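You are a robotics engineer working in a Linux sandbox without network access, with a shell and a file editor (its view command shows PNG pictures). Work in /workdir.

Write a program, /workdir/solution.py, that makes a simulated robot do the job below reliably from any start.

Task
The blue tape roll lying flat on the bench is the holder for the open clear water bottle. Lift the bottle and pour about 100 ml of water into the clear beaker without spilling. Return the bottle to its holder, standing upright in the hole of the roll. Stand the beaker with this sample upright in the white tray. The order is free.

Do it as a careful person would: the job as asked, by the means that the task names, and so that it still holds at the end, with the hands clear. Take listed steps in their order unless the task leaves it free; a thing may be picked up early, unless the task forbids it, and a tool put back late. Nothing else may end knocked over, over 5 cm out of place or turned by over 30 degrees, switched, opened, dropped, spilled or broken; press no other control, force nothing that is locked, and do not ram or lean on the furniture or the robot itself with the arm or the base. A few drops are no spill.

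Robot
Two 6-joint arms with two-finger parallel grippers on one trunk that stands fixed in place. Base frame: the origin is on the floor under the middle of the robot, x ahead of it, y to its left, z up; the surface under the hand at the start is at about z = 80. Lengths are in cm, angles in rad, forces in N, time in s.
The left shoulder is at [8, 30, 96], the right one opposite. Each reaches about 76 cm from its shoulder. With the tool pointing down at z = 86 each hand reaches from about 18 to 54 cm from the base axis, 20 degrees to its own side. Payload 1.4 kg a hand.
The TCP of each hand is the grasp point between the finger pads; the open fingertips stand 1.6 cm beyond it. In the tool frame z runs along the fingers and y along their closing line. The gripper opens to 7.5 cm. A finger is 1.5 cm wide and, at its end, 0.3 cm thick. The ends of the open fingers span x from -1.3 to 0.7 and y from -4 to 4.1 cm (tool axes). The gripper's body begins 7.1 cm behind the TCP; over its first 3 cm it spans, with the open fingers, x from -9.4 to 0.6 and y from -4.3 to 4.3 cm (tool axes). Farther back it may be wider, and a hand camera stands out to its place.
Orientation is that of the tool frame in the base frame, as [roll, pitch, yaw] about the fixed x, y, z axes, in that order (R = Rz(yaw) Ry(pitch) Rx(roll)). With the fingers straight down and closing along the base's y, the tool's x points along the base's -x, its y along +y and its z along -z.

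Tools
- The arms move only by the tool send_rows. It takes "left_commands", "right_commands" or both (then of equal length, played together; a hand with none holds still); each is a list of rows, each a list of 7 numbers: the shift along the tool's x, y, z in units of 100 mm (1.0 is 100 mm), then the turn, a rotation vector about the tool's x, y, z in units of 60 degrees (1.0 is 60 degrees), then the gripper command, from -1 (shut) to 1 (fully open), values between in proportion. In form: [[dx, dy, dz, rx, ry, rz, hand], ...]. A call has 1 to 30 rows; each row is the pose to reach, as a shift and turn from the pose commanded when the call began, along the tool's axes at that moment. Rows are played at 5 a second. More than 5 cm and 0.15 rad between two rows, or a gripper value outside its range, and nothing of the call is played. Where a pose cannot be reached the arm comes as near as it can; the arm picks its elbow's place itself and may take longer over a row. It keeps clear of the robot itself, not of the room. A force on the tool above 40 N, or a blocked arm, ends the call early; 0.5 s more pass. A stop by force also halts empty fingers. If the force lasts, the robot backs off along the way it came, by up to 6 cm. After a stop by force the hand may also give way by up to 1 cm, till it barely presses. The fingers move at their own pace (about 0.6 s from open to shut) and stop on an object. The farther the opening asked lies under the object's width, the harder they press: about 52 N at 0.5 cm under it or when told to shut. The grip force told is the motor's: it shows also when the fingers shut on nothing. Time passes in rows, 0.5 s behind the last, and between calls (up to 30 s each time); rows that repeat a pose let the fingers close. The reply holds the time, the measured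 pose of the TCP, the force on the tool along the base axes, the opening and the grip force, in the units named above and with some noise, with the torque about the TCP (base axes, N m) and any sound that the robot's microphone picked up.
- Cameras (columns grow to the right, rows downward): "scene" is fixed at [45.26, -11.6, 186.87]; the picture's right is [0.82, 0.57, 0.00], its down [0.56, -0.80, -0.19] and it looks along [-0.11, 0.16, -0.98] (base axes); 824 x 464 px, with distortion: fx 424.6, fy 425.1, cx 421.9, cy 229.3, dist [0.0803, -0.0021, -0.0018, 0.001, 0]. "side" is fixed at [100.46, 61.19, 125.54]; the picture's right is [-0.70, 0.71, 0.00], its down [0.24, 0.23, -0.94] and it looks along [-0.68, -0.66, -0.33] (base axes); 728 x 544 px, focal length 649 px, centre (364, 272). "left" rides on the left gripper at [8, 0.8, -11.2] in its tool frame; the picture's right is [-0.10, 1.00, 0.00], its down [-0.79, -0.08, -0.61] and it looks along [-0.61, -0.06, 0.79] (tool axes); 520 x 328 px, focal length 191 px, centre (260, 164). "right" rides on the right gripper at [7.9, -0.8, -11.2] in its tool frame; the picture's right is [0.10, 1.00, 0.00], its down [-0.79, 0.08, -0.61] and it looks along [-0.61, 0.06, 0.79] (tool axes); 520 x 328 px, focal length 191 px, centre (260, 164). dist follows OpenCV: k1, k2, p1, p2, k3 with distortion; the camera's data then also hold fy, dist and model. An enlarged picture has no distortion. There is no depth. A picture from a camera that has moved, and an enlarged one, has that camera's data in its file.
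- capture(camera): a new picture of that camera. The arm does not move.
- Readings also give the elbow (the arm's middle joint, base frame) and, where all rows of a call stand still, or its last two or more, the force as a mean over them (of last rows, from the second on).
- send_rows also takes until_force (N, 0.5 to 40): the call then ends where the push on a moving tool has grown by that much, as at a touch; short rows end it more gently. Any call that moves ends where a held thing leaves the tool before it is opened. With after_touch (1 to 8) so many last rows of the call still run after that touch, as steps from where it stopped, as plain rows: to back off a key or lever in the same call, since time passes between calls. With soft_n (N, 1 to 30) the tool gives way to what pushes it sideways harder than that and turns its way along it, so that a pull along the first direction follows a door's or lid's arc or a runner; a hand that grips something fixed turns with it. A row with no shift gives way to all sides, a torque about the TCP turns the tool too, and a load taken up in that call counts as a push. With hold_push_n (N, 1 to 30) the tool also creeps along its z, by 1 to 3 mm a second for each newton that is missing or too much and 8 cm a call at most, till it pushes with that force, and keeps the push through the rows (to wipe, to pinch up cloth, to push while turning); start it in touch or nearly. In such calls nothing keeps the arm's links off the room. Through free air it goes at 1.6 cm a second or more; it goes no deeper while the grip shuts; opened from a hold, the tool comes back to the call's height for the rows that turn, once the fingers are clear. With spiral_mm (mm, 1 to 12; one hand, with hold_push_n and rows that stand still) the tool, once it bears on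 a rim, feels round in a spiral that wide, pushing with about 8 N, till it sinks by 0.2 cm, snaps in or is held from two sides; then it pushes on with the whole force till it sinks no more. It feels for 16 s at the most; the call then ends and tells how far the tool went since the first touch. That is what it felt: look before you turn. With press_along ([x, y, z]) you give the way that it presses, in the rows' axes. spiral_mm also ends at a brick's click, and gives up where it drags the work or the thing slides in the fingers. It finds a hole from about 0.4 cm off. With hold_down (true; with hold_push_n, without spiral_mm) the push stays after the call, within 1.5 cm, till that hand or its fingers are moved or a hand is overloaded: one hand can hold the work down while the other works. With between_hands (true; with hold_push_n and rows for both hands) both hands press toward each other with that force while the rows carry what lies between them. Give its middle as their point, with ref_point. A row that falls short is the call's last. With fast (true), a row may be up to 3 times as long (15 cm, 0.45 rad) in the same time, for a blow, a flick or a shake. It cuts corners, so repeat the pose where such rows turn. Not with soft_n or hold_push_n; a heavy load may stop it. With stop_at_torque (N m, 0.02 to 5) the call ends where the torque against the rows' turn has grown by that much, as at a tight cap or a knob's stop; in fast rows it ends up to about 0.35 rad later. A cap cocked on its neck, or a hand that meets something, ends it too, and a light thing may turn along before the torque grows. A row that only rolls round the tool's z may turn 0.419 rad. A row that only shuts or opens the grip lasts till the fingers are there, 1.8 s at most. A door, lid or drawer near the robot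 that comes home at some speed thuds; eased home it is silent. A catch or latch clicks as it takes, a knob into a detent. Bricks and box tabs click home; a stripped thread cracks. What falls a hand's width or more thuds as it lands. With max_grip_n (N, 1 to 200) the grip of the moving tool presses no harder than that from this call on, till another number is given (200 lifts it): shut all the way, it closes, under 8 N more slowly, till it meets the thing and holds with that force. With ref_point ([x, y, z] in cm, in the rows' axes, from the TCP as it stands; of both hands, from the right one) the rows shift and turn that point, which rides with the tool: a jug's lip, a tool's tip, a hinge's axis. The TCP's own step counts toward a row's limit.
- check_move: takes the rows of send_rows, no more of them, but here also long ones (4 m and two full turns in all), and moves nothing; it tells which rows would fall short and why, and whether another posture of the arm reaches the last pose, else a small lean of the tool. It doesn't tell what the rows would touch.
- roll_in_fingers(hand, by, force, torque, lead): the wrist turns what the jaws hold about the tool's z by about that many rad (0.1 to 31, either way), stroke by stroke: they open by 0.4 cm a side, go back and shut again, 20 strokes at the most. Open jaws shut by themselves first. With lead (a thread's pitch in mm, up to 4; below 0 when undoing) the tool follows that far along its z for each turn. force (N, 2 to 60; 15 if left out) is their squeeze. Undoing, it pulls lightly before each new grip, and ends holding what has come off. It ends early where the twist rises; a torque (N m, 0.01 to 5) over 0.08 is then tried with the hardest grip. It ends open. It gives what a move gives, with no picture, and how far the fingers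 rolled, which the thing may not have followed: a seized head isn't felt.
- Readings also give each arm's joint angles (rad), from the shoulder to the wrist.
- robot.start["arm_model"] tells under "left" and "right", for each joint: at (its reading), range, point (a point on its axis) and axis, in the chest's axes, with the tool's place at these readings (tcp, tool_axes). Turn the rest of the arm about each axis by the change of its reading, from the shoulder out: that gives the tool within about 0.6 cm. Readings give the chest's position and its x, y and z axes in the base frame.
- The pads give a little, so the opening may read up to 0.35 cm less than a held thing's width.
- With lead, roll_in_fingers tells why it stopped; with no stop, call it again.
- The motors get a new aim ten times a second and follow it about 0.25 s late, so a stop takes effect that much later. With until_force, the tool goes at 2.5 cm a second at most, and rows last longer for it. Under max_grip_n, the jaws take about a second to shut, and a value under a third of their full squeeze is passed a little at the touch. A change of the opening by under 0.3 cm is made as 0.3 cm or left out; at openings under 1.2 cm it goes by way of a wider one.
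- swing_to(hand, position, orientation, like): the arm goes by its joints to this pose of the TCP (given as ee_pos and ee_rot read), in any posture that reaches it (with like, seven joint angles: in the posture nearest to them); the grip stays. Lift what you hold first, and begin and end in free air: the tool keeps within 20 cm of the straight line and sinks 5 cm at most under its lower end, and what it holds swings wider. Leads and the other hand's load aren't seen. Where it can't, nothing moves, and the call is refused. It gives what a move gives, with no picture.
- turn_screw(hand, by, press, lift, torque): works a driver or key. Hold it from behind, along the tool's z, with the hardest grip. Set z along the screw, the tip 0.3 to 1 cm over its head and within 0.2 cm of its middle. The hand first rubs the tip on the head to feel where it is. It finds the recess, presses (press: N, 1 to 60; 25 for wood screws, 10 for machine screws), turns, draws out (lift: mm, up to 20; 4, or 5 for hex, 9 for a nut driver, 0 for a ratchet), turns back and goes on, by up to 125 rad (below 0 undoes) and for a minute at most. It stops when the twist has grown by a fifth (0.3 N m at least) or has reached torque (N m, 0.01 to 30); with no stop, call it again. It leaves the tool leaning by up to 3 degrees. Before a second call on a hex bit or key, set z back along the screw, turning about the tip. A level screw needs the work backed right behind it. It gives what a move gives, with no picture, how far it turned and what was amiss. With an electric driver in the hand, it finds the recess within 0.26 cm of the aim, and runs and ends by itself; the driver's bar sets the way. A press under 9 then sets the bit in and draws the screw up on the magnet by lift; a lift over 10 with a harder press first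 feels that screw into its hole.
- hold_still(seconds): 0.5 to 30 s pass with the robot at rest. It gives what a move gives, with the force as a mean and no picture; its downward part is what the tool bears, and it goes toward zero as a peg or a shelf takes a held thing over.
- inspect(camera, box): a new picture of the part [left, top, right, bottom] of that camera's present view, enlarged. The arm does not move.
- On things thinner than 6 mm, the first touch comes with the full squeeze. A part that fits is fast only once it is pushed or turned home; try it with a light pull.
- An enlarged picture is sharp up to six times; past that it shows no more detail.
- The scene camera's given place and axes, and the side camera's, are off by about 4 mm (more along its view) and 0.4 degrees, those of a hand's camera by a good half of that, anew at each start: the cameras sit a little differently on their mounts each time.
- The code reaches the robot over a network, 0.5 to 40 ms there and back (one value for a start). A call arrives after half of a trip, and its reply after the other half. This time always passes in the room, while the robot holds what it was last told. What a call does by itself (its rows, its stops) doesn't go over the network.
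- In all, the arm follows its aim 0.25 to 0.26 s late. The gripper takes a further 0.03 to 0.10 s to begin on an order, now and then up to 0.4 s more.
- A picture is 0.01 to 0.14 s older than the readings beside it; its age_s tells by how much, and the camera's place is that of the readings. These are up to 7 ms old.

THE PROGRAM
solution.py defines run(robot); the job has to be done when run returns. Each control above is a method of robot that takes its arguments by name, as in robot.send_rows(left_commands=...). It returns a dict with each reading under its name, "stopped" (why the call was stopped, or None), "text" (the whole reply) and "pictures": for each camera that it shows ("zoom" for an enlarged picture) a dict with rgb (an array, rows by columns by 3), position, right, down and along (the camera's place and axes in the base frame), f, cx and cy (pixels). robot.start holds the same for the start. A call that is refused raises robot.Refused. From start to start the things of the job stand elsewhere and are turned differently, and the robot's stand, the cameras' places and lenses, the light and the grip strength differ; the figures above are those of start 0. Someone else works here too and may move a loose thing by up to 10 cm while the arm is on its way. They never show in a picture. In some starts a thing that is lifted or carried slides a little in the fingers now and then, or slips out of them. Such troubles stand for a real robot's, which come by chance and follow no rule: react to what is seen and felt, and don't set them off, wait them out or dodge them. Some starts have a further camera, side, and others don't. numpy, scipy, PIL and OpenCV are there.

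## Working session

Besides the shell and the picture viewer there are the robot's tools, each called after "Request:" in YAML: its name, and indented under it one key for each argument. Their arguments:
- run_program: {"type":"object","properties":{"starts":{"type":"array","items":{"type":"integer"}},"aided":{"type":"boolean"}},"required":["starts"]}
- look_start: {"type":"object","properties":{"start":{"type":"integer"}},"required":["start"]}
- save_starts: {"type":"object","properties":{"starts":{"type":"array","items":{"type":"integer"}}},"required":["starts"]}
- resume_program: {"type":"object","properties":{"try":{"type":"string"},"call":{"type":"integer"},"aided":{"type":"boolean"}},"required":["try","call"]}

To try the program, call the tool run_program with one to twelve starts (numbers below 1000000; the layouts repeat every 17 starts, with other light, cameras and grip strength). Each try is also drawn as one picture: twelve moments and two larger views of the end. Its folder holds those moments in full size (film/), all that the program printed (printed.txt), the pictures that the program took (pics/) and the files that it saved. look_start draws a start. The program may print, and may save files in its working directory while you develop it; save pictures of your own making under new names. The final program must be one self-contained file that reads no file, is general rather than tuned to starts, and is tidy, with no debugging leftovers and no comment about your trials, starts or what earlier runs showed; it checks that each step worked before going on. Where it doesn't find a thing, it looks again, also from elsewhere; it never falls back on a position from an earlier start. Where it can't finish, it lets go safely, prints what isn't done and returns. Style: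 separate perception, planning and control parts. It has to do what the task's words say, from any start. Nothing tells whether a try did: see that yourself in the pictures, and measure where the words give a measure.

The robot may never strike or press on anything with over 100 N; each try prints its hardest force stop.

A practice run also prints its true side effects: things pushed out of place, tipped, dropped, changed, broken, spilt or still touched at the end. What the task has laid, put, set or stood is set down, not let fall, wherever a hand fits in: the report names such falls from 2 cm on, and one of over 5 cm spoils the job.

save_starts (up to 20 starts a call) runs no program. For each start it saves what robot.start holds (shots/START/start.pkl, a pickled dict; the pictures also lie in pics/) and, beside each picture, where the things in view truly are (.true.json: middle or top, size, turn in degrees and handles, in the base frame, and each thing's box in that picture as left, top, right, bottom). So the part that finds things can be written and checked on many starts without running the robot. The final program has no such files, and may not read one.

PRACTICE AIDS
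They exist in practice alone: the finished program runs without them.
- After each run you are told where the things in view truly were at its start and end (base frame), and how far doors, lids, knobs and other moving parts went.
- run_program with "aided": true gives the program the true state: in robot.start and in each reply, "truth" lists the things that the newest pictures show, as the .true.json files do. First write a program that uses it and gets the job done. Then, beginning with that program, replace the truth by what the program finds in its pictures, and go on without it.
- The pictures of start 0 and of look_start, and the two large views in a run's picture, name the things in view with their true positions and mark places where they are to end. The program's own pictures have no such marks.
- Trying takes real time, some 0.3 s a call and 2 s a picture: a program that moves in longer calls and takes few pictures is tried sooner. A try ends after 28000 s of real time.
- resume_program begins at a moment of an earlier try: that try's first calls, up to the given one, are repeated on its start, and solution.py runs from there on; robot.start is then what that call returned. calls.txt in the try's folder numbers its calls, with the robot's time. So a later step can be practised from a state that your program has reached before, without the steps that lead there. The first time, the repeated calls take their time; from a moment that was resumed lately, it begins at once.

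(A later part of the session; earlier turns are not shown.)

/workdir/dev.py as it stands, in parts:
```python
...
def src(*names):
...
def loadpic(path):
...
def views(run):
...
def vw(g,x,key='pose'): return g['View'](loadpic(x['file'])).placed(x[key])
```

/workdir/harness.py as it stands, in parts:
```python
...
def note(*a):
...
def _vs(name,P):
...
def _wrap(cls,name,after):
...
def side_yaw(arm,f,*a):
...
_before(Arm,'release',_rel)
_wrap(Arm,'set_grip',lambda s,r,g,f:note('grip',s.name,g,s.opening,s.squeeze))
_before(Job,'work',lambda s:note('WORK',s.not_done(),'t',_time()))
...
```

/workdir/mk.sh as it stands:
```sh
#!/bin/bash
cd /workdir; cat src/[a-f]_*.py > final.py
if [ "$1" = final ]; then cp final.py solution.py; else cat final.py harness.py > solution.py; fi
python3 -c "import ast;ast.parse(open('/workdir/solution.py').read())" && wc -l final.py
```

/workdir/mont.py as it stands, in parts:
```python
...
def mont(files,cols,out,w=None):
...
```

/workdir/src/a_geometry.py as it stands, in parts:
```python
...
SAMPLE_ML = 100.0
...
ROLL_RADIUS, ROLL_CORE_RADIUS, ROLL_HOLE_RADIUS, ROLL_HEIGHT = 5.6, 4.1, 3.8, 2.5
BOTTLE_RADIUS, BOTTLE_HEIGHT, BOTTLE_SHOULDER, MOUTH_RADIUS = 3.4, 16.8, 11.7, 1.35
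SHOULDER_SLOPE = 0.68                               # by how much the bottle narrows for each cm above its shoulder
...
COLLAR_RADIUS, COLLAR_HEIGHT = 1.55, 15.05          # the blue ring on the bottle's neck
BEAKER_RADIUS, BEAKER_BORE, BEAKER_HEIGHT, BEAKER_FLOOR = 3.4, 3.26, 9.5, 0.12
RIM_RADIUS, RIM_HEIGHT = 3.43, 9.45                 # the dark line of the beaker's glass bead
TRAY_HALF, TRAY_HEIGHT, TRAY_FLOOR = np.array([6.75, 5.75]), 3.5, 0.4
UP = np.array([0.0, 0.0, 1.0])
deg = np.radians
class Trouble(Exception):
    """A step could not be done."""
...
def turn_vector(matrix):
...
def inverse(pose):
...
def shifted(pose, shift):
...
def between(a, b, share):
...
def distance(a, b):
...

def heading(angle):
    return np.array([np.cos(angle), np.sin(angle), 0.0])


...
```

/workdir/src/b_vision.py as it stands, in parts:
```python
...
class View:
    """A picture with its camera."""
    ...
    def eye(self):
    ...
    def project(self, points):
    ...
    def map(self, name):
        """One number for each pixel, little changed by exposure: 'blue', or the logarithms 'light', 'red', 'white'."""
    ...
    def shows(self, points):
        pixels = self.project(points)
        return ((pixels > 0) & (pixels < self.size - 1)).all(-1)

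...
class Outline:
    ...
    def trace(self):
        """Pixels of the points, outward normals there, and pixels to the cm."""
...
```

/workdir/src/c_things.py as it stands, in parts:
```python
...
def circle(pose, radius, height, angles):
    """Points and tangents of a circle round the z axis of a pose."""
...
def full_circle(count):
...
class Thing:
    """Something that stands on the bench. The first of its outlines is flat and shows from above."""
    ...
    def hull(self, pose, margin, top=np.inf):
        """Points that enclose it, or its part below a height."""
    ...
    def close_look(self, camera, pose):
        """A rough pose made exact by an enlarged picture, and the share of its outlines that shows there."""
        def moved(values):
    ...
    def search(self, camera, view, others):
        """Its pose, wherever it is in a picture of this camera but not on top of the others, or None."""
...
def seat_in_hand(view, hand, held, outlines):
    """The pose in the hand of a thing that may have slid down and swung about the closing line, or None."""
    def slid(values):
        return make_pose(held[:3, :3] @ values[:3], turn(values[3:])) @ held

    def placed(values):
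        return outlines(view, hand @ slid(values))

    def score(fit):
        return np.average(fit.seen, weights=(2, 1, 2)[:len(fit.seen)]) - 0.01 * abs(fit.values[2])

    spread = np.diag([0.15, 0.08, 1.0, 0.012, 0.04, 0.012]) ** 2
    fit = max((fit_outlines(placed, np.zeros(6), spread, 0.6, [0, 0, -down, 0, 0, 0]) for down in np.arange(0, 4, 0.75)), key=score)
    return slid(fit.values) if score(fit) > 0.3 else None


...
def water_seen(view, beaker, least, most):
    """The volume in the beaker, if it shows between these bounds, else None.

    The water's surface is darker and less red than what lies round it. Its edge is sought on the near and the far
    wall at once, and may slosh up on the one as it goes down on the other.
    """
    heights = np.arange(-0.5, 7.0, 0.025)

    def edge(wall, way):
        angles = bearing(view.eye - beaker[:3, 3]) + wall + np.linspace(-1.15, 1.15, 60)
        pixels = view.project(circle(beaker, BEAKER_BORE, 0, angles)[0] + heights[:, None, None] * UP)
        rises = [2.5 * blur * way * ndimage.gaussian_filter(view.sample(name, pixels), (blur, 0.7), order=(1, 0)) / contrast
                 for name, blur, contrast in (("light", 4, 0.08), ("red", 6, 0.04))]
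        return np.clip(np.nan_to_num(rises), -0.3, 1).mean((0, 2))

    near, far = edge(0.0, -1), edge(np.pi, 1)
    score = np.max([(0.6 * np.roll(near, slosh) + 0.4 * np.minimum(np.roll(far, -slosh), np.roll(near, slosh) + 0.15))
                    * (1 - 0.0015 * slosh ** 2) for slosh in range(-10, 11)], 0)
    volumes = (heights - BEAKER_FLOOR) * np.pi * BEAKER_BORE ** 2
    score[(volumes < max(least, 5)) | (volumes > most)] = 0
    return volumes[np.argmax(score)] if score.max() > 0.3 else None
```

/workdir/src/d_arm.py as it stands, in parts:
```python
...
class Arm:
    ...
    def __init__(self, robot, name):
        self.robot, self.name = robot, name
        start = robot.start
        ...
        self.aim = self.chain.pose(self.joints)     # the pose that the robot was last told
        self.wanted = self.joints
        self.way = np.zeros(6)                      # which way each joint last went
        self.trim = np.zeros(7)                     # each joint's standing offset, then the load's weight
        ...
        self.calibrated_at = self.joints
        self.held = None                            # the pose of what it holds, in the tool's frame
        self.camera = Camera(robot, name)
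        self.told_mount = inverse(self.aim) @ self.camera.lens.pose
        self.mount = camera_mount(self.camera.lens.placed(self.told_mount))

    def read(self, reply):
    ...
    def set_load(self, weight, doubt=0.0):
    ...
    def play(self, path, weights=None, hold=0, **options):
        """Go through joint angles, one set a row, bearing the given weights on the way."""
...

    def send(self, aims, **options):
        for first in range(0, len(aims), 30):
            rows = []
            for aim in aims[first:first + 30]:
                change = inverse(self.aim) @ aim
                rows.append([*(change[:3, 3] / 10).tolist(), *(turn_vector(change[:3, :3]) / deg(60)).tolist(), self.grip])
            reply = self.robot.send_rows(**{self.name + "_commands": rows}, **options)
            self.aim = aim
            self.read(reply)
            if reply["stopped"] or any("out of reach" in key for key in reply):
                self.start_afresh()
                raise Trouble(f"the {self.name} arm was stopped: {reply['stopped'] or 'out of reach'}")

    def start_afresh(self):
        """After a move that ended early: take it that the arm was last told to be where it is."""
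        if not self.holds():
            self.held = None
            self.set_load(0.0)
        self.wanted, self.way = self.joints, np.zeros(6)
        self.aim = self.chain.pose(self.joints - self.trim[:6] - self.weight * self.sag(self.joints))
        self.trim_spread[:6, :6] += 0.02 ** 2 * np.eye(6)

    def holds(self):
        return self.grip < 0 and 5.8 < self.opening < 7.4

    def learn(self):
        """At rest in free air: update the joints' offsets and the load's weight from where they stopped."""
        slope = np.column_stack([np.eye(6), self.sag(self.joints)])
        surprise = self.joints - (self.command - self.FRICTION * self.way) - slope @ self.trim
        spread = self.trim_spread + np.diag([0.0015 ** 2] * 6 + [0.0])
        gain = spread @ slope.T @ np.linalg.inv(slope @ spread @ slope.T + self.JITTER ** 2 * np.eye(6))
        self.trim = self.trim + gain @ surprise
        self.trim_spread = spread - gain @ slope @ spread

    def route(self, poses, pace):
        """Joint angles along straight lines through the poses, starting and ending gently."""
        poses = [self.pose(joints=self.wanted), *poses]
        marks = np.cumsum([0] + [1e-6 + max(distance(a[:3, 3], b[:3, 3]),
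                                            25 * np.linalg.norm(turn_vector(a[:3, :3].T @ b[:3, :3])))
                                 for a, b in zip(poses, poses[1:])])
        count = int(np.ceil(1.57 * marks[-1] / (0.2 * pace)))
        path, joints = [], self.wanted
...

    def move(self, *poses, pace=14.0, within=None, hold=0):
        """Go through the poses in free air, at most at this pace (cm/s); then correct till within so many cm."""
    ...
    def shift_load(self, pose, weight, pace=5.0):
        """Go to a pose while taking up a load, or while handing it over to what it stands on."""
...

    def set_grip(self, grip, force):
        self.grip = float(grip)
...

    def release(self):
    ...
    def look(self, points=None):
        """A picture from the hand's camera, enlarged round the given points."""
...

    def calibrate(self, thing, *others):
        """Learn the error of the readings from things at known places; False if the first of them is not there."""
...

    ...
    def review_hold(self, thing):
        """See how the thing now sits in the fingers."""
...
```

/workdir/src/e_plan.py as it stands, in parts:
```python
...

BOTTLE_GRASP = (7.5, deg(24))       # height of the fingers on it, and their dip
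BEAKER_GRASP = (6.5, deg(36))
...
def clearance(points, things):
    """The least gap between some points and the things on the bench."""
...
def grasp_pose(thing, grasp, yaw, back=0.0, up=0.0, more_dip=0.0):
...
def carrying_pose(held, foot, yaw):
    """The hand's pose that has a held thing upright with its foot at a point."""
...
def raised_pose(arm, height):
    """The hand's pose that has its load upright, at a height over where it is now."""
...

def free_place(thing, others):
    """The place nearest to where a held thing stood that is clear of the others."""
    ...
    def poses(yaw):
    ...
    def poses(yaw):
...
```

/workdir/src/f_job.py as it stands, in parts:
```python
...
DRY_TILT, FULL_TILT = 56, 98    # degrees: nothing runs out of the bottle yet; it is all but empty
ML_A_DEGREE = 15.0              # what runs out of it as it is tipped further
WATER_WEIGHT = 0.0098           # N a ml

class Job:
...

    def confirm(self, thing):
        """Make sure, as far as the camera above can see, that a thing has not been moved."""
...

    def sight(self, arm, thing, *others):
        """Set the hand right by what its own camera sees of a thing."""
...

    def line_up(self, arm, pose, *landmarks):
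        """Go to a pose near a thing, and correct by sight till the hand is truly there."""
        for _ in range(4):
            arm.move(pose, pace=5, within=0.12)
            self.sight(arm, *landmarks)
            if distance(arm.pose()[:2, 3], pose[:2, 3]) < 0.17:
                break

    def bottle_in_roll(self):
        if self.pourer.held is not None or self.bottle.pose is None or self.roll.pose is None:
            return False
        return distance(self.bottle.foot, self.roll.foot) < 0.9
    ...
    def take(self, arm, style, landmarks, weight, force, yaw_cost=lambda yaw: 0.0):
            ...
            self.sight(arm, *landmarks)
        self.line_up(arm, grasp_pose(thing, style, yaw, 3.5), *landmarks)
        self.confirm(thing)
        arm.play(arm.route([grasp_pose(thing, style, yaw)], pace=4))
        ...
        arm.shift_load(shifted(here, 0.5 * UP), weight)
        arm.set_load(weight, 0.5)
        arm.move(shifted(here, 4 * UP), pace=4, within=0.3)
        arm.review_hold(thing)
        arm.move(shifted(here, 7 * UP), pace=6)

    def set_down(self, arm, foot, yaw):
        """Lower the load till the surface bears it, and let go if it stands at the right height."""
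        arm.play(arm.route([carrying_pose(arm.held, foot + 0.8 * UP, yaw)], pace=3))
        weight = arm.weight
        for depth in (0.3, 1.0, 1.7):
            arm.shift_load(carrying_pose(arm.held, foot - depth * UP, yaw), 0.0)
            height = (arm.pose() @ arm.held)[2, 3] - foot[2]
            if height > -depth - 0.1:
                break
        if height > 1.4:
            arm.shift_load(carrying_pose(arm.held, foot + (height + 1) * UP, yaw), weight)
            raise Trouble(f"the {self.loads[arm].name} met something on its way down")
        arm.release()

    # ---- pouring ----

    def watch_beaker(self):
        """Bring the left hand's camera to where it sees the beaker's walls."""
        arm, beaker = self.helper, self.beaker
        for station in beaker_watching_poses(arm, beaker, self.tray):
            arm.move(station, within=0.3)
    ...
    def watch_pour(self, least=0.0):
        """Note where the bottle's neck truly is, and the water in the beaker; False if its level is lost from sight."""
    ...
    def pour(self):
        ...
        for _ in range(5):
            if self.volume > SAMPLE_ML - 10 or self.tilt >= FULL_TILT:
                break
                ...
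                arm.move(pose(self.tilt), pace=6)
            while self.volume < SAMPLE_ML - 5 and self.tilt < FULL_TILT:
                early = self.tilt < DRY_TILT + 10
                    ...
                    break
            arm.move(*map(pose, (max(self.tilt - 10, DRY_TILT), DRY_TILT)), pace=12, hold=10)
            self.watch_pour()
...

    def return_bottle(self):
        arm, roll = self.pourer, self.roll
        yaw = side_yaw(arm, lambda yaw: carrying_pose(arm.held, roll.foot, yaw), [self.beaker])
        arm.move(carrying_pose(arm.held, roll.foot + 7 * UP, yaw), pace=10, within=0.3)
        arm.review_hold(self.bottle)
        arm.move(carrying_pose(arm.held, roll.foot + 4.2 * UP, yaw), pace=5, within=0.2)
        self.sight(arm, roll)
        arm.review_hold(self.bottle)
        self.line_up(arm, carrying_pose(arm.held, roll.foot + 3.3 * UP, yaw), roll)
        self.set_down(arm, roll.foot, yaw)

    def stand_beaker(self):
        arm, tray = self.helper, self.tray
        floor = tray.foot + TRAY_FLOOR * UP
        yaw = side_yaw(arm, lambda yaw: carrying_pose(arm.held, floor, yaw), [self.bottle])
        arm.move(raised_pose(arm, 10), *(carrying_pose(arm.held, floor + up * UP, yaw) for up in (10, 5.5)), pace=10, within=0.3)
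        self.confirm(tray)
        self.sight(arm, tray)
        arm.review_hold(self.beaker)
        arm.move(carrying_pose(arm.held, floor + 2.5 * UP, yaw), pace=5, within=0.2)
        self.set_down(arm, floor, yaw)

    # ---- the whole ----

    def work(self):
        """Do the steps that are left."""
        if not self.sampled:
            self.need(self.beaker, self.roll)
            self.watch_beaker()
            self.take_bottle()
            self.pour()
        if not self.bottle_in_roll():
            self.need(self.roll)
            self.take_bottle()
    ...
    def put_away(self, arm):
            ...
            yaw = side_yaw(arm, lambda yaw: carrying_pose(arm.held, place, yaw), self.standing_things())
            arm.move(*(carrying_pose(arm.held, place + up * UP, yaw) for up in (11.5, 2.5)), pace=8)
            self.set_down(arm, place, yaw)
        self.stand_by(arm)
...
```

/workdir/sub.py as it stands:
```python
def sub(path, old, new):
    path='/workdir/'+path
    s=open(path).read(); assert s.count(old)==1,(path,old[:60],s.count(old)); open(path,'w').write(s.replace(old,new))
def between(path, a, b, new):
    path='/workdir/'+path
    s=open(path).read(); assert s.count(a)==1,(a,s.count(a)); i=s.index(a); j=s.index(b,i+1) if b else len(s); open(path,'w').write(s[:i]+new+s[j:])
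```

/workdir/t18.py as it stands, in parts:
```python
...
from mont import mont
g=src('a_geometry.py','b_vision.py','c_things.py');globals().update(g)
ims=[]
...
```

View /workdir/v/a.png

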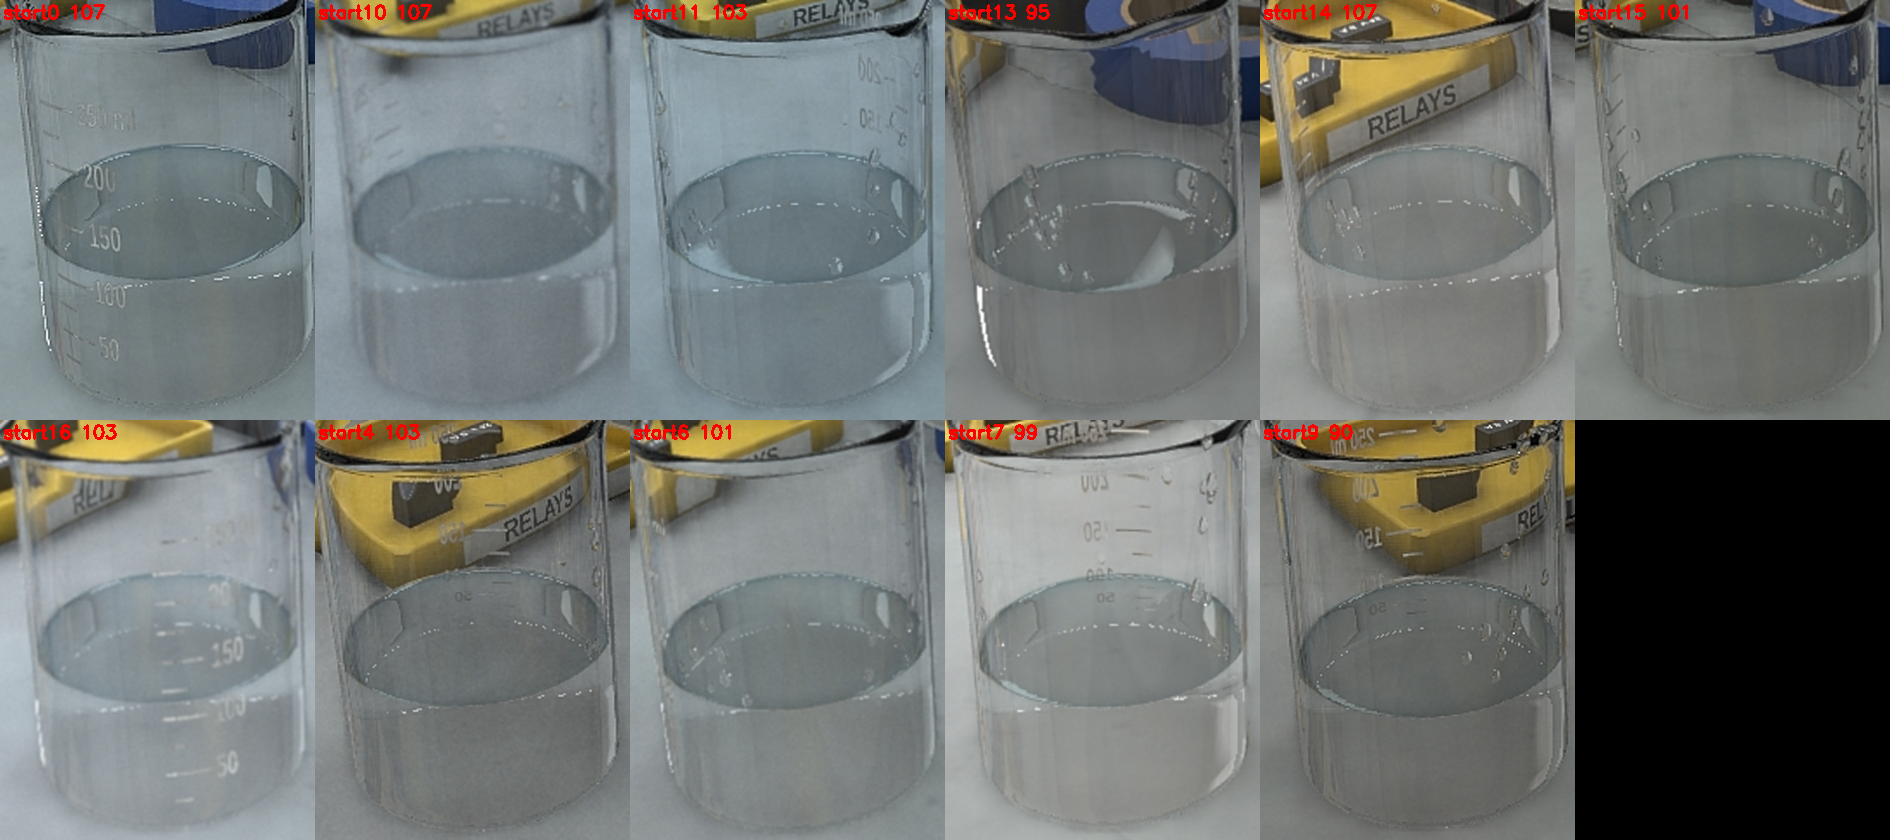

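```bash
cd /workdir; cat > t19.py <<'EOF'
from dev import *
import sys
from mont import mont
g=src('a_geometry.py','b_vision.py','c_things.py');globals().update(g)
ims=[]
for run in sys.argv[1:]:
    X,L,m=views(run);W=[x for x in X if x['tag']=='water']
    x=W[-1];c=min(k for k in m if k>x['call']);v=View(loadpic(m[c])).placed(x['pose']);B=x['beaker']
    px=v.project(Thing(0,0,0,0,3.5,6.5).hull(B,.2));lo=np.maximum(px.min(0).astype(int),0);hi=np.minimum(px.max(0).astype(int),v.size)
    s=620/(hi[0]-lo[0]);im=cv2.resize(v.rgb[lo[1]:hi[1],lo[0]:hi[0],::-1],None,fx=s,fy=s,interpolation=cv2.INTER_CUBIC)
    im=np.clip((im.astype(float)-im.mean())*2.2+140,0,255).astype(np.uint8)
    vol=water_seen(v,B,0,170);A=np.pi*BEAKER_BORE**2
    def ring(r,h,col,n=40,a0=0):
        for q in v.project(circle(B,r,h,full_circle(n)+a0)[0]): cv2.circle(im,tuple(np.rint((q-lo+.5)*s-.5).astype(int)),2,col,-1)
    ring(BEAKER_BORE,BEAKER_FLOOR+vol/A,(0,0,255))
    for V in (50,100,150): ring(3.4,BEAKER_FLOOR+V/A,(0,160,0),40,.08)
    ring(3.4,0,(255,0,0))
    im=im[::-1,::-1].copy();cv2.putText(im,run.split('_')[1]+' %.0f'%vol,(3,18),0,.6,(0,0,255),2);ims.append(cv2.resize(im,(620,800)))
mont(ims,3,'v/a.png',620)
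EOF
python3 t19.py runs/015_start{16,0,7}
```

```text
(no output)
```

View /workdir/v/a.png

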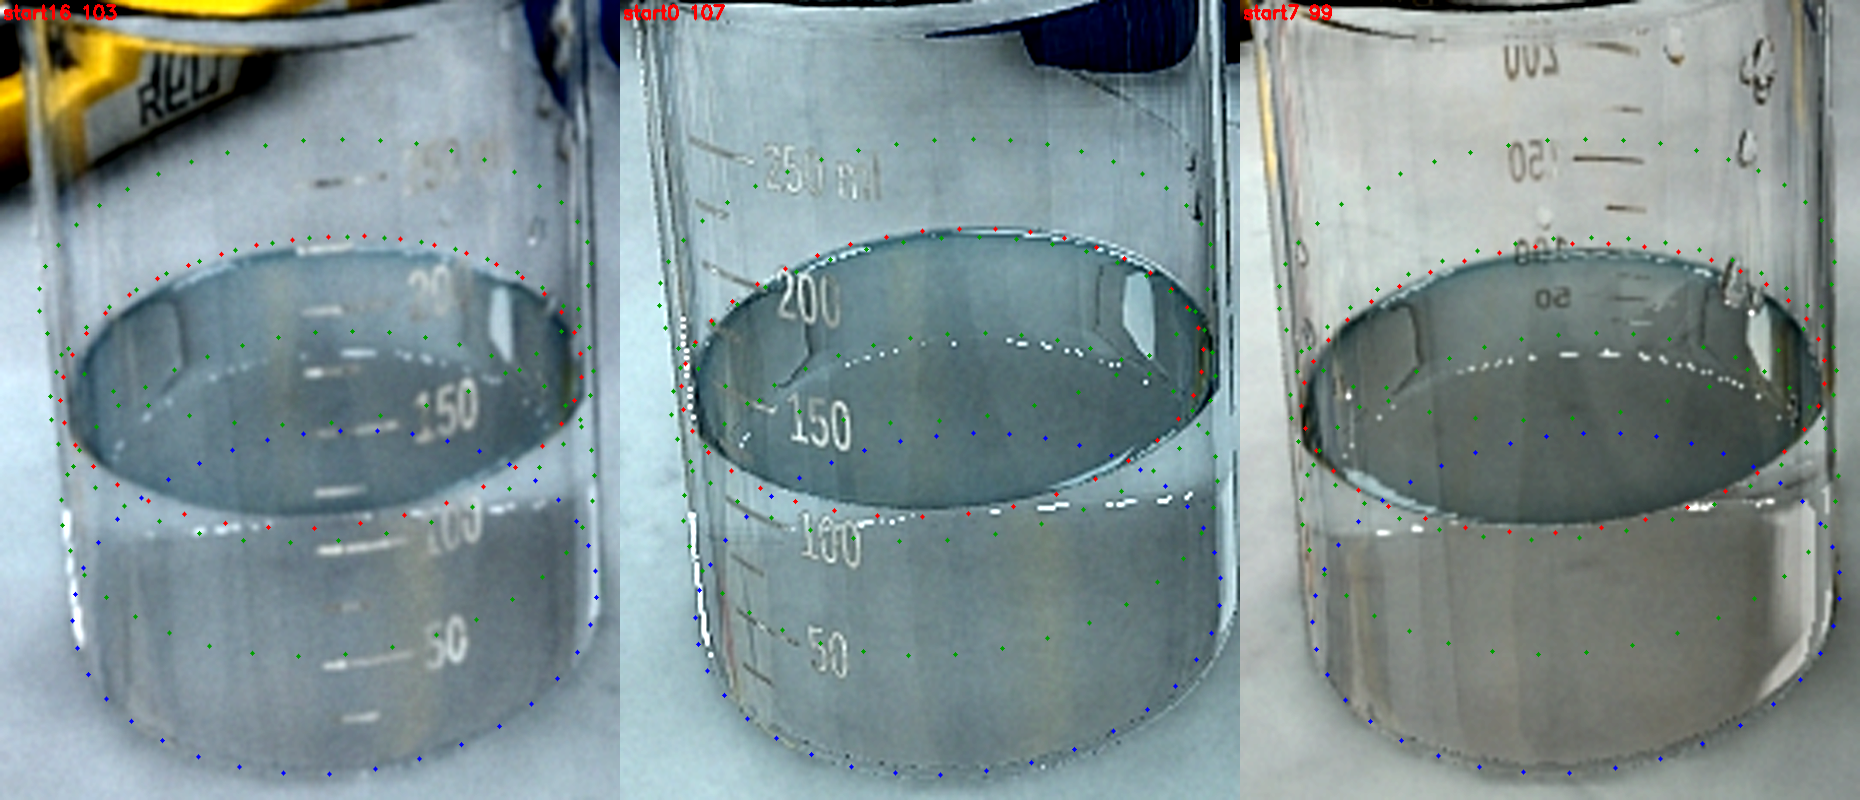

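```bash
cd /workdir; python3 - <<'EOF'
from sub import *
# scale
sub('src/a_geometry.py','BEAKER_RADIUS, BEAKER_BORE, BEAKER_HEIGHT, BEAKER_FLOOR = 3.4, 3.26, 9.5, 0.12\n','BEAKER_RADIUS, BEAKER_BORE, BEAKER_HEIGHT = 3.4, 3.22, 9.5\nBEAKER_ML_A_CM = 33.4                               # by its graduation\n')
sub('src/c_things.py','volumes = (heights - BEAKER_FLOOR) * np.pi * BEAKER_BORE ** 2','volumes = heights * BEAKER_ML_A_CM')
sub('src/c_things.py','max(least, 5)','max(least, 9)')
sub('src/a_geometry.py','3.4, 16.8, 11.7, 1.35','3.4, 16.8, 11.8, 1.35')
sub('src/c_things.py','''        return np.average(fit.seen, weights=(2, 1, 2)[:len(fit.seen)]) - 0.01 * abs(fit.values[2])
''','''        shares = [seen if view.shows(outline.points).mean() > 0.3 else 0.4 for outline, seen in zip(placed(fit.values), fit.seen)]
        return np.average(shares, weights=(2, 1, 2)[:len(shares)]) - 0.01 * abs(fit.values[2])
''')
sub('src/c_things.py','if score(fit) > 0.3 else None','if score(fit) > 0.45 else None')
sub('src/a_geometry.py','''def heading(angle):''','''def separation(a, b):
    """How far two poses are apart, with a turn counted as the way of a point 25 cm out."""
    return max(distance(a[:3, 3], b[:3, 3]), 25 * np.linalg.norm(turn_vector(a[:3, :3].T @ b[:3, :3])))


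def heading(angle):''')
# arm
between('src/d_arm.py','    def send(self','    def learn(self','''    def send(self, aims, **options):
        aims = [between(a, b, share) for a, b in zip([self.aim] + aims, aims)
                for share in np.linspace(0, 1, 2 + int(separation(a, b) / 3.5))[1:]]
        for first in range(0, len(aims), 30):
            rows = []
            for aim in aims[first:first + 30]:
                change = inverse(self.aim) @ aim
                rows.append([*(change[:3, 3] / 10).tolist(), *(turn_vector(change[:3, :3]) / deg(60)).tolist(), self.grip])
            reply = self.robot.send_rows(**{self.name + "_commands": rows}, **options)
            self.aim = aim
            self.read(reply)
            lost = self.held is not None and not self.holds()
            if lost:
                self.let_go_of_load()
            if reply["stopped"] or any("out of reach" in key for key in reply):
                self.start_afresh()
                raise Trouble(f"the {self.name} arm was stopped: {reply['stopped'] or 'out of reach'}")
            if lost:
                raise Trouble(f"the {self.name} hand has lost its hold")

    def start_afresh(self):
        """A move that ends early leaves the arm told to be where it is."""
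        self.command = self.wanted = self.joints
        self.way, self.aim = np.zeros(6), self.chain.pose(self.joints)
        self.trim_spread[:6, :6] += 0.01 ** 2 * np.eye(6)

    def holds(self):
        return self.grip < 0 and 6.1 < self.opening < 7.4

    def forget_load(self):
        self.held = None
        self.set_load(0.0)

''')
sub('src/d_arm.py','self.let_go_of_load()','self.forget_load()')
sub('src/d_arm.py','''        self.held = None
        self.set_load(0.0)
        self.set_grip(1, 30)''','''        self.forget_load()
        self.set_grip(1, 30)''')
sub('src/d_arm.py','''        self.wanted = self.joints
        self.way = np.zeros(6)  ''','''        self.command = self.wanted = self.joints    # the joint angles of that pose, and those that it is to lead to
        self.way = np.zeros(6)  ''')
sub('src/d_arm.py','''        self.trim = self.trim + gain @ surprise
''','''        self.trim = np.clip(self.trim + gain @ surprise, [-0.06] * 6 + [0.0], [0.06] * 6 + [6.0])
''')
sub('src/d_arm.py','''        marks = np.cumsum([0] + [1e-6 + max(distance(a[:3, 3], b[:3, 3]),
                                            25 * np.linalg.norm(turn_vector(a[:3, :3].T @ b[:3, :3])))
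                                 for a, b in zip(poses, poses[1:])])
''','''        marks = np.cumsum([0] + [1e-6 + separation(a, b) for a, b in zip(poses, poses[1:])])
''')
sub('src/d_arm.py','''    def set_grip(self''','''    def touch_down(self, goal):
        """Lower the load toward a pose till it is borne. Returns how far above the pose that is."""
        def height():
            return self.pose()[2, 3] - goal[2, 3]

        touch = 0.0
        for level in np.arange(0.8, max(height() - 0.4, 1.0), 0.8)[::-1]:
            self.play(self.route([shifted(goal, level * UP)], pace=3))
            if height() > level + 0.65:
                touch = height()
                break
        for level in np.arange(touch - 0.3, -2.0, -0.7):
            self.shift_load(shifted(goal, level * UP), 0.0)
            if height() > level - 0.1:
                break
        return height()

    def set_grip(self''')
sub('src/d_arm.py','''    def calibrate(self, thing, *others):''','''    def doubt_place(self, by):
        """Allow for the next thing that the hand sights lying so many cm from where it was found."""
        self.error_spread = self.error_spread + np.diag([0.0] * 6 + [by ** 2, by ** 2, 0.0])

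    def calibrate(self, thing, *others):''')
# plan
sub('src/e_plan.py','BOTTLE_GRASP = (7.5, deg(24)) ','BOTTLE_GRASP = (6.3, deg(27)) ')
sub('src/e_plan.py','''def free_place(''','''def beside(arm, roll, yaw, beaker):
    """A place for the held bottle from which the hand's camera sees the whole roll."""
    places = [roll.foot - 3 * heading(yaw) + side * 9 * heading(yaw + np.pi / 2) for side in (-arm.side, arm.side)]
    return max(places, key=lambda place: min(clearance(place[None], [beaker]), 9.0))


def free_place(''')
# job
between('src/f_job.py','    def confirm(self','    def sight(self','''    def in_place(self, thing):
        pose, seen = thing.close_look(self.scene, thing.pose)
        return seen > 0.45 and distance(pose[:3, 3], thing.foot) < 0.5

    def confirm(self, thing):
        """Make sure, as far as the camera above can see, that a thing has not been moved."""
        if not self.in_place(thing):
            pose = self.search(thing, self.scene, self.scene.look())
            if pose is not None and distance(pose[:3, 3], thing.foot) > 0.5:
                raise Trouble(f"the {thing.name} has been moved")

''')
between('src/f_job.py','    def line_up(self','    def bottle_in_roll(','''    def line_up(self, arm, pose, *landmarks):
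        """Go to a pose near a thing, and correct by sight till the hand is truly there; False if it is not seen."""
        for _ in range(4):
            arm.move(pose, pace=5, within=0.12)
            if not arm.calibrate(*landmarks):
                return False
            if distance(arm.pose()[:2, 3], pose[:2, 3]) < 0.17:
                break
        return True

''')
sub('src/f_job.py','''        self.line_up(arm, grasp_pose(thing, style, yaw, 3.5), *landmarks)
''','''        if not self.line_up(arm, grasp_pose(thing, style, yaw, 3.5), *landmarks):
            raise Trouble(f"the {thing.name} is not between the fingers")
''')
between('src/f_job.py','        arm.set_load(weight, 0.5)','    # ---- pouring ----','''        arm.set_load(weight, 0.5)
        self.lift(arm, landmarks[0], yaw)

    def lift(self, arm, place, yaw):
        """Raise a thing from its place, watching how it sits; one that slides is put back for a new grip."""
        thing, grasped = self.loads[arm], arm.held
        for height in (2.0, 4.0, 7.0):
            arm.play(arm.route([carrying_pose(grasped, place.foot + height * UP, yaw)], pace=3))
            arm.review_hold(thing)
            slide = distance(arm.held[:3, 3], grasped[:3, 3])
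            if slide > 1.0 and (place is thing or height - slide < place.height - 0.3):
                self.set_down(arm, place.foot, yaw, lambda: True)
                raise Trouble(f"the {thing.name} slid in the fingers")
            arm.learn()

    def set_down(self, arm, foot, yaw, safe=lambda: False):
        """Lower the load till it is borne, and let go; if that comes too early, only where safe() says so."""
        goal, weight = carrying_pose(arm.held, foot, yaw), arm.weight
        height = arm.touch_down(goal)
        if height > 1.3 and not safe():
            arm.shift_load(shifted(goal, (height + 1) * UP), weight)
            raise Trouble(f"the {self.loads[arm].name} met something on its way down")
        arm.release()

''')
between('src/f_job.py','    def return_bottle(self','    # ---- the whole ----','''    def return_bottle(self):
        arm, roll = self.pourer, self.roll
        yaw = side_yaw(arm, lambda yaw: carrying_pose(arm.held, roll.foot, yaw), [self.beaker])

        def over(place, height):
            return carrying_pose(arm.held, place + height * UP, yaw)

        arm.move(over(roll.foot, 7), pace=10, within=0.3)
        arm.review_hold(self.bottle)
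        arm.move(over(roll.foot, 4), pace=5, within=0.2)
        arm.doubt_place(0.3)
        if not arm.calibrate(roll):
            arm.move(over(beside(arm, roll, yaw, self.beaker), 4), pace=6, within=0.2)
            self.sight(arm, roll)
            self.sight(arm, roll)
            arm.move(over(roll.foot, 4), pace=6)
        arm.review_hold(self.bottle)
        self.line_up(arm, over(roll.foot, 3.3), roll)
        self.set_down(arm, roll.foot, yaw)

    def stand_beaker(self):
        arm, tray = self.helper, self.tray
        floor = tray.foot + TRAY_FLOOR * UP
        yaw = side_yaw(arm, lambda yaw: carrying_pose(arm.held, floor, yaw), [self.bottle])
        arm.move(raised_pose(arm, 7.5), carrying_pose(arm.held, floor + 7 * UP, yaw), pace=10, within=0.3)
        arm.review_hold(self.beaker)
        arm.move(carrying_pose(arm.held, floor + 5 * UP, yaw), pace=5)
        self.confirm(tray)
        self.sight(arm, tray)
        arm.move(carrying_pose(arm.held, floor + 4 * UP, yaw), pace=5, within=0.25)
        self.set_down(arm, floor, yaw, lambda: self.in_place(tray))

''')
sub('src/f_job.py','''            arm.move(*(carrying_pose(arm.held, place + up * UP, yaw) for up in (11.5, 2.5)), pace=8)
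''','''            arm.move(*(carrying_pose(arm.held, place + up * UP, yaw) for up in (11.5, 4)), pace=8)
''')
between('src/f_job.py','            while self.volume < SAMPLE_ML - 5','            arm.move(*map(pose, (max(self.tilt - 10','''            before = self.volume
            while self.volume < SAMPLE_ML - 5 and self.tilt < FULL_TILT:
                missing = SAMPLE_ML - self.volume - RUNS_ON * (self.volume - before)
                early, before = self.tilt < DRY_TILT + 10, self.volume
                self.tilt += 6 if early else np.clip(0.8 * missing / ML_A_DEGREE, 0.0, 2.2)
                arm.move(pose(self.tilt), pace=6, hold=0 if early else 10)
                if not self.watch_pour(self.volume - 15):
                    break
''')
sub('src/f_job.py','self.volume > SAMPLE_ML - 10 or','self.volume > SAMPLE_ML - 8 or')
sub('src/f_job.py','WATER_WEIGHT = 0.0098 ','RUNS_ON = 0.3                   # the share of the last rise that is still to come\nWATER_WEIGHT = 0.0098 ')
sub('harness.py',"_wrap(Arm,'set_grip',","_wrap(Arm,'touch_down',lambda s,r,g:note('touch',s.name,r,_vs(_J.loads[s].name,s.pose()@s.held)))\n_wrap(Arm,'set_grip',")
EOF
sed -i 's/BEAKER_FLOOR+//g; s/A=np.pi\*BEAKER_BORE\*\*2/A=BEAKER_ML_A_CM/' t19.py; ./mk.sh; python3 t15.py bottle runs/015_start{15,7,9}; python3 t15.py beaker runs/015_start{4,7,0,9}; python3 - <<'EOF'
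import sys;sys.path.insert(0,'/workdir')
from dev import *
g=src('a_geometry.py','b_vision.py','c_things.py');globals().update(g)
for run in sorted(glob.glob('runs/015*')):
    X,L,m=views(run);W=[x for x in X if x['tag']=='water']
    print(run[5:],[round(water_seen(vw(g,x),x['beaker'],0,170) or 0) for x in W])
EOF
```

```text
1284 final.py
015_start15 40 [-0.68 -0.25 -1.21] +1.7 | None || [0.11 0.87 0.45] tilt 1.5/2 dz +0.18
015_start15 82 [ 0.18 -0.04 -0.16] -2.9 | [ 0.07 -0.09  2.77] -0.6 || [0.21 0.84 0.8 ] tilt 3.2/4 dz +0.22
015_start15 95 [ 0.09  0.03 -0.49] -2.2 | [ 0.12  0.03 -0.52] -2.6 || [0.21 0.81 0.7 ] tilt 2.2/3 dz +0.20
015_start15 107 [0.11 0.02 0.08] -2.2 | [-0.05 -0.01  2.99] -1.2 || [0.   0.76 0.8 ] tilt 2.1/3 dz +0.21
015_start15 120 [ 0.06 -0.01 -0.96] -1.4 | [ 0.09 -0.01 -1.  ] -1.9 || [0.   0.71 0.85] tilt 1.5/4 dz +0.19
015_start7 37 [ 0.04 -0.1   0.02] -0.3 | [ 0.04 -0.1   0.03] -0.4 || [0.96 0.86 0.6 ] tilt 0.2/1 dz +0.07
015_start7 76 [ 0.6   0.   -0.46] -5.0 | [ 0.53 -0.   -0.45] -4.5 || [0.71 0.86 0.7 ] tilt 5.2/6 dz -0.09
015_start7 79 [ 0.14 -0.01  0.04] -2.3 | [ 0.14 -0.01  0.05] -2.5 || [0.96 0.89 0.75] tilt 2.4/2 dz -0.08
015_start9 33 [0.06 0.33 0.04] -0.8 | [0.05 0.32 0.04] -0.7 || [0.93 0.86 0.6 ] tilt 1.0/0 dz +0.08
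015_start9 71 [ 0.07 -0.03  0.01] -0.7 | [ 0.05 -0.03  0.01] -0.6 || [0.86 0.87 0.6 ] tilt 0.9/1 dz +0.01
015_start9 76 [-0.   -0.03  0.01] -0.3 | [-0.01 -0.03  0.01] -0.3 || [0.93 0.89 0.6 ] tilt 0.7/1 dz -0.06
015_start4 117 [-0.46 -0.2  -2.87] +2.2 | [-0.34 -0.13  0.36] +1.5 || [0.84 0.71] tilt 2.2/2 dz +0.35
015_start4 123 [-0.13 -0.01  0.54] +0.8 | [-0.16 -0.01  0.59] +0.9 || [0.53 0.79] tilt 0.5/2 dz +0.83
015_start7 110 [-0.06  0.23  0.06] +0.2 | [-0.05  0.22  0.11] -0.7 || [1.   0.79] tilt 0.0/1 dz +0.14
015_start7 116 [-0.15  0.01 -0.11] -0.1 | [-0.15  0.01 -0.05] -1.2 || [0.88 0.57] tilt 0.8/5 dz -0.61
015_start0 102 [-0.59  0.07  0.23] +2.4 | [-0.38  0.02  0.2 ] +0.2 || [0.94 0.86] tilt 2.1/0 dz +0.41
015_start0 109 [-0.25  0.05 -0.17] +0.6 | [-0.3   0.05  0.  ] -2.1 || [1.  0.5] tilt 1.0/5 dz +0.15
015_start9 102 [-0.4   0.03 -0.02] +1.6 | [-0.33  0.04 -0.01] +0.5 || [1.   0.76] tilt 1.7/0 dz +0.21
015_start9 109 [-0.22 -0.01  0.1 ] +0.4 | [-0.14 -0.04  0.11] -0.8 || [0.62 0.74] tilt 0.6/3 dz +0.28
015_start0 [0, 0, 0, 0, 0, 0, 0, 0, 0, 38, 65, 94, 110, 112]
015_start10 [0, 0, 0, 0, 0, 0, 0, 0, 0, 0, 45, 73, 97, 112, 111]
015_start11 [0, 0, 0, 0, 0, 0, 0, 0, 0, 0, 0, 40, 68, 93, 104, 106]
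015_start13 [0, 0, 0, 0, 0, 0, 0, 0, 0, 0, 0, 34, 60, 83, 101, 101]
015_start14 [0, 0, 0, 0, 0, 0, 0, 0, 0, 39, 69, 90, 112, 112]
015_start15 [0, 0, 0, 0, 0, 0, 0, 0, 0, 0, 0, 0, 38, 70, 94, 103, 106]
015_start16 [0, 0, 0, 0, 0, 0, 0, 0, 0, 0, 45, 72, 95, 107, 108]
015_start4 [0, 0, 0, 0, 0, 0, 0, 0, 0, 0, 41, 69, 94, 104, 107]
015_start5 []
015_start6 [0, 0, 0, 0, 0, 0, 0, 0, 0, 0, 0, 40, 79, 91, 99, 104]
015_start7 [0, 0, 0, 0, 0, 0, 0, 0, 0, 0, 0, 53, 79, 103, 104]
015_start9 [0, 0, 0, 0, 0, 0, 0, 0, 0, 0, 0, 42, 67, 0, 95]
```

```bash
cd /workdir; python3 - <<'EOF'
from sub import *
sub('src/b_vision.py','return ((pixels > 0) & (pixels < self.size - 1)).all(-1)','return ((pixels > 5) & (pixels < self.size - 6)).all(-1)')
EOF
./mk.sh; python3 t15.py bottle runs/015_start15; cat > rep.sh <<'EOF'
#!/bin/bash
# compact report of a batch
for r in /workdir/runs/$1_start*; do echo "== $(basename $r) $(tail -1 $r/printed.txt)"; grep -E "${2:-hold|grip .* -1|MOVED|TROUBLE|TEXT|touch|False}" $r/trace.txt | sed -E 's/ +/ /g; s/ foot//' | cut -c1-130 | head -${3:-24}; done
EOF
chmod +x rep.sh
```

```text
1284 final.py
015_start15 40 [-0.68 -0.25 -1.21] +1.7 | None || [0.11 0.87 0.45] tilt 1.5/2 dz +0.18
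015_start15 82 [ 0.18 -0.04 -0.16] -2.9 | [ 0.07 -0.09  2.77] -0.6 || [0.21 0.84 0.8 ] tilt 3.2/4 dz +0.22
015_start15 95 [ 0.09  0.03 -0.49] -2.2 | [ 0.12  0.03 -0.52] -2.6 || [0.21 0.81 0.7 ] tilt 2.2/3 dz +0.20
015_start15 107 [0.11 0.02 0.08] -2.2 | [-0.05 -0.01  2.99] -1.2 || [0.   0.76 0.8 ] tilt 2.1/3 dz +0.21
015_start15 120 [ 0.06 -0.01 -0.96] -1.4 | [ 0.09 -0.01 -1.  ] -1.9 || [0.   0.72 0.85] tilt 1.5/4 dz +0.19
```

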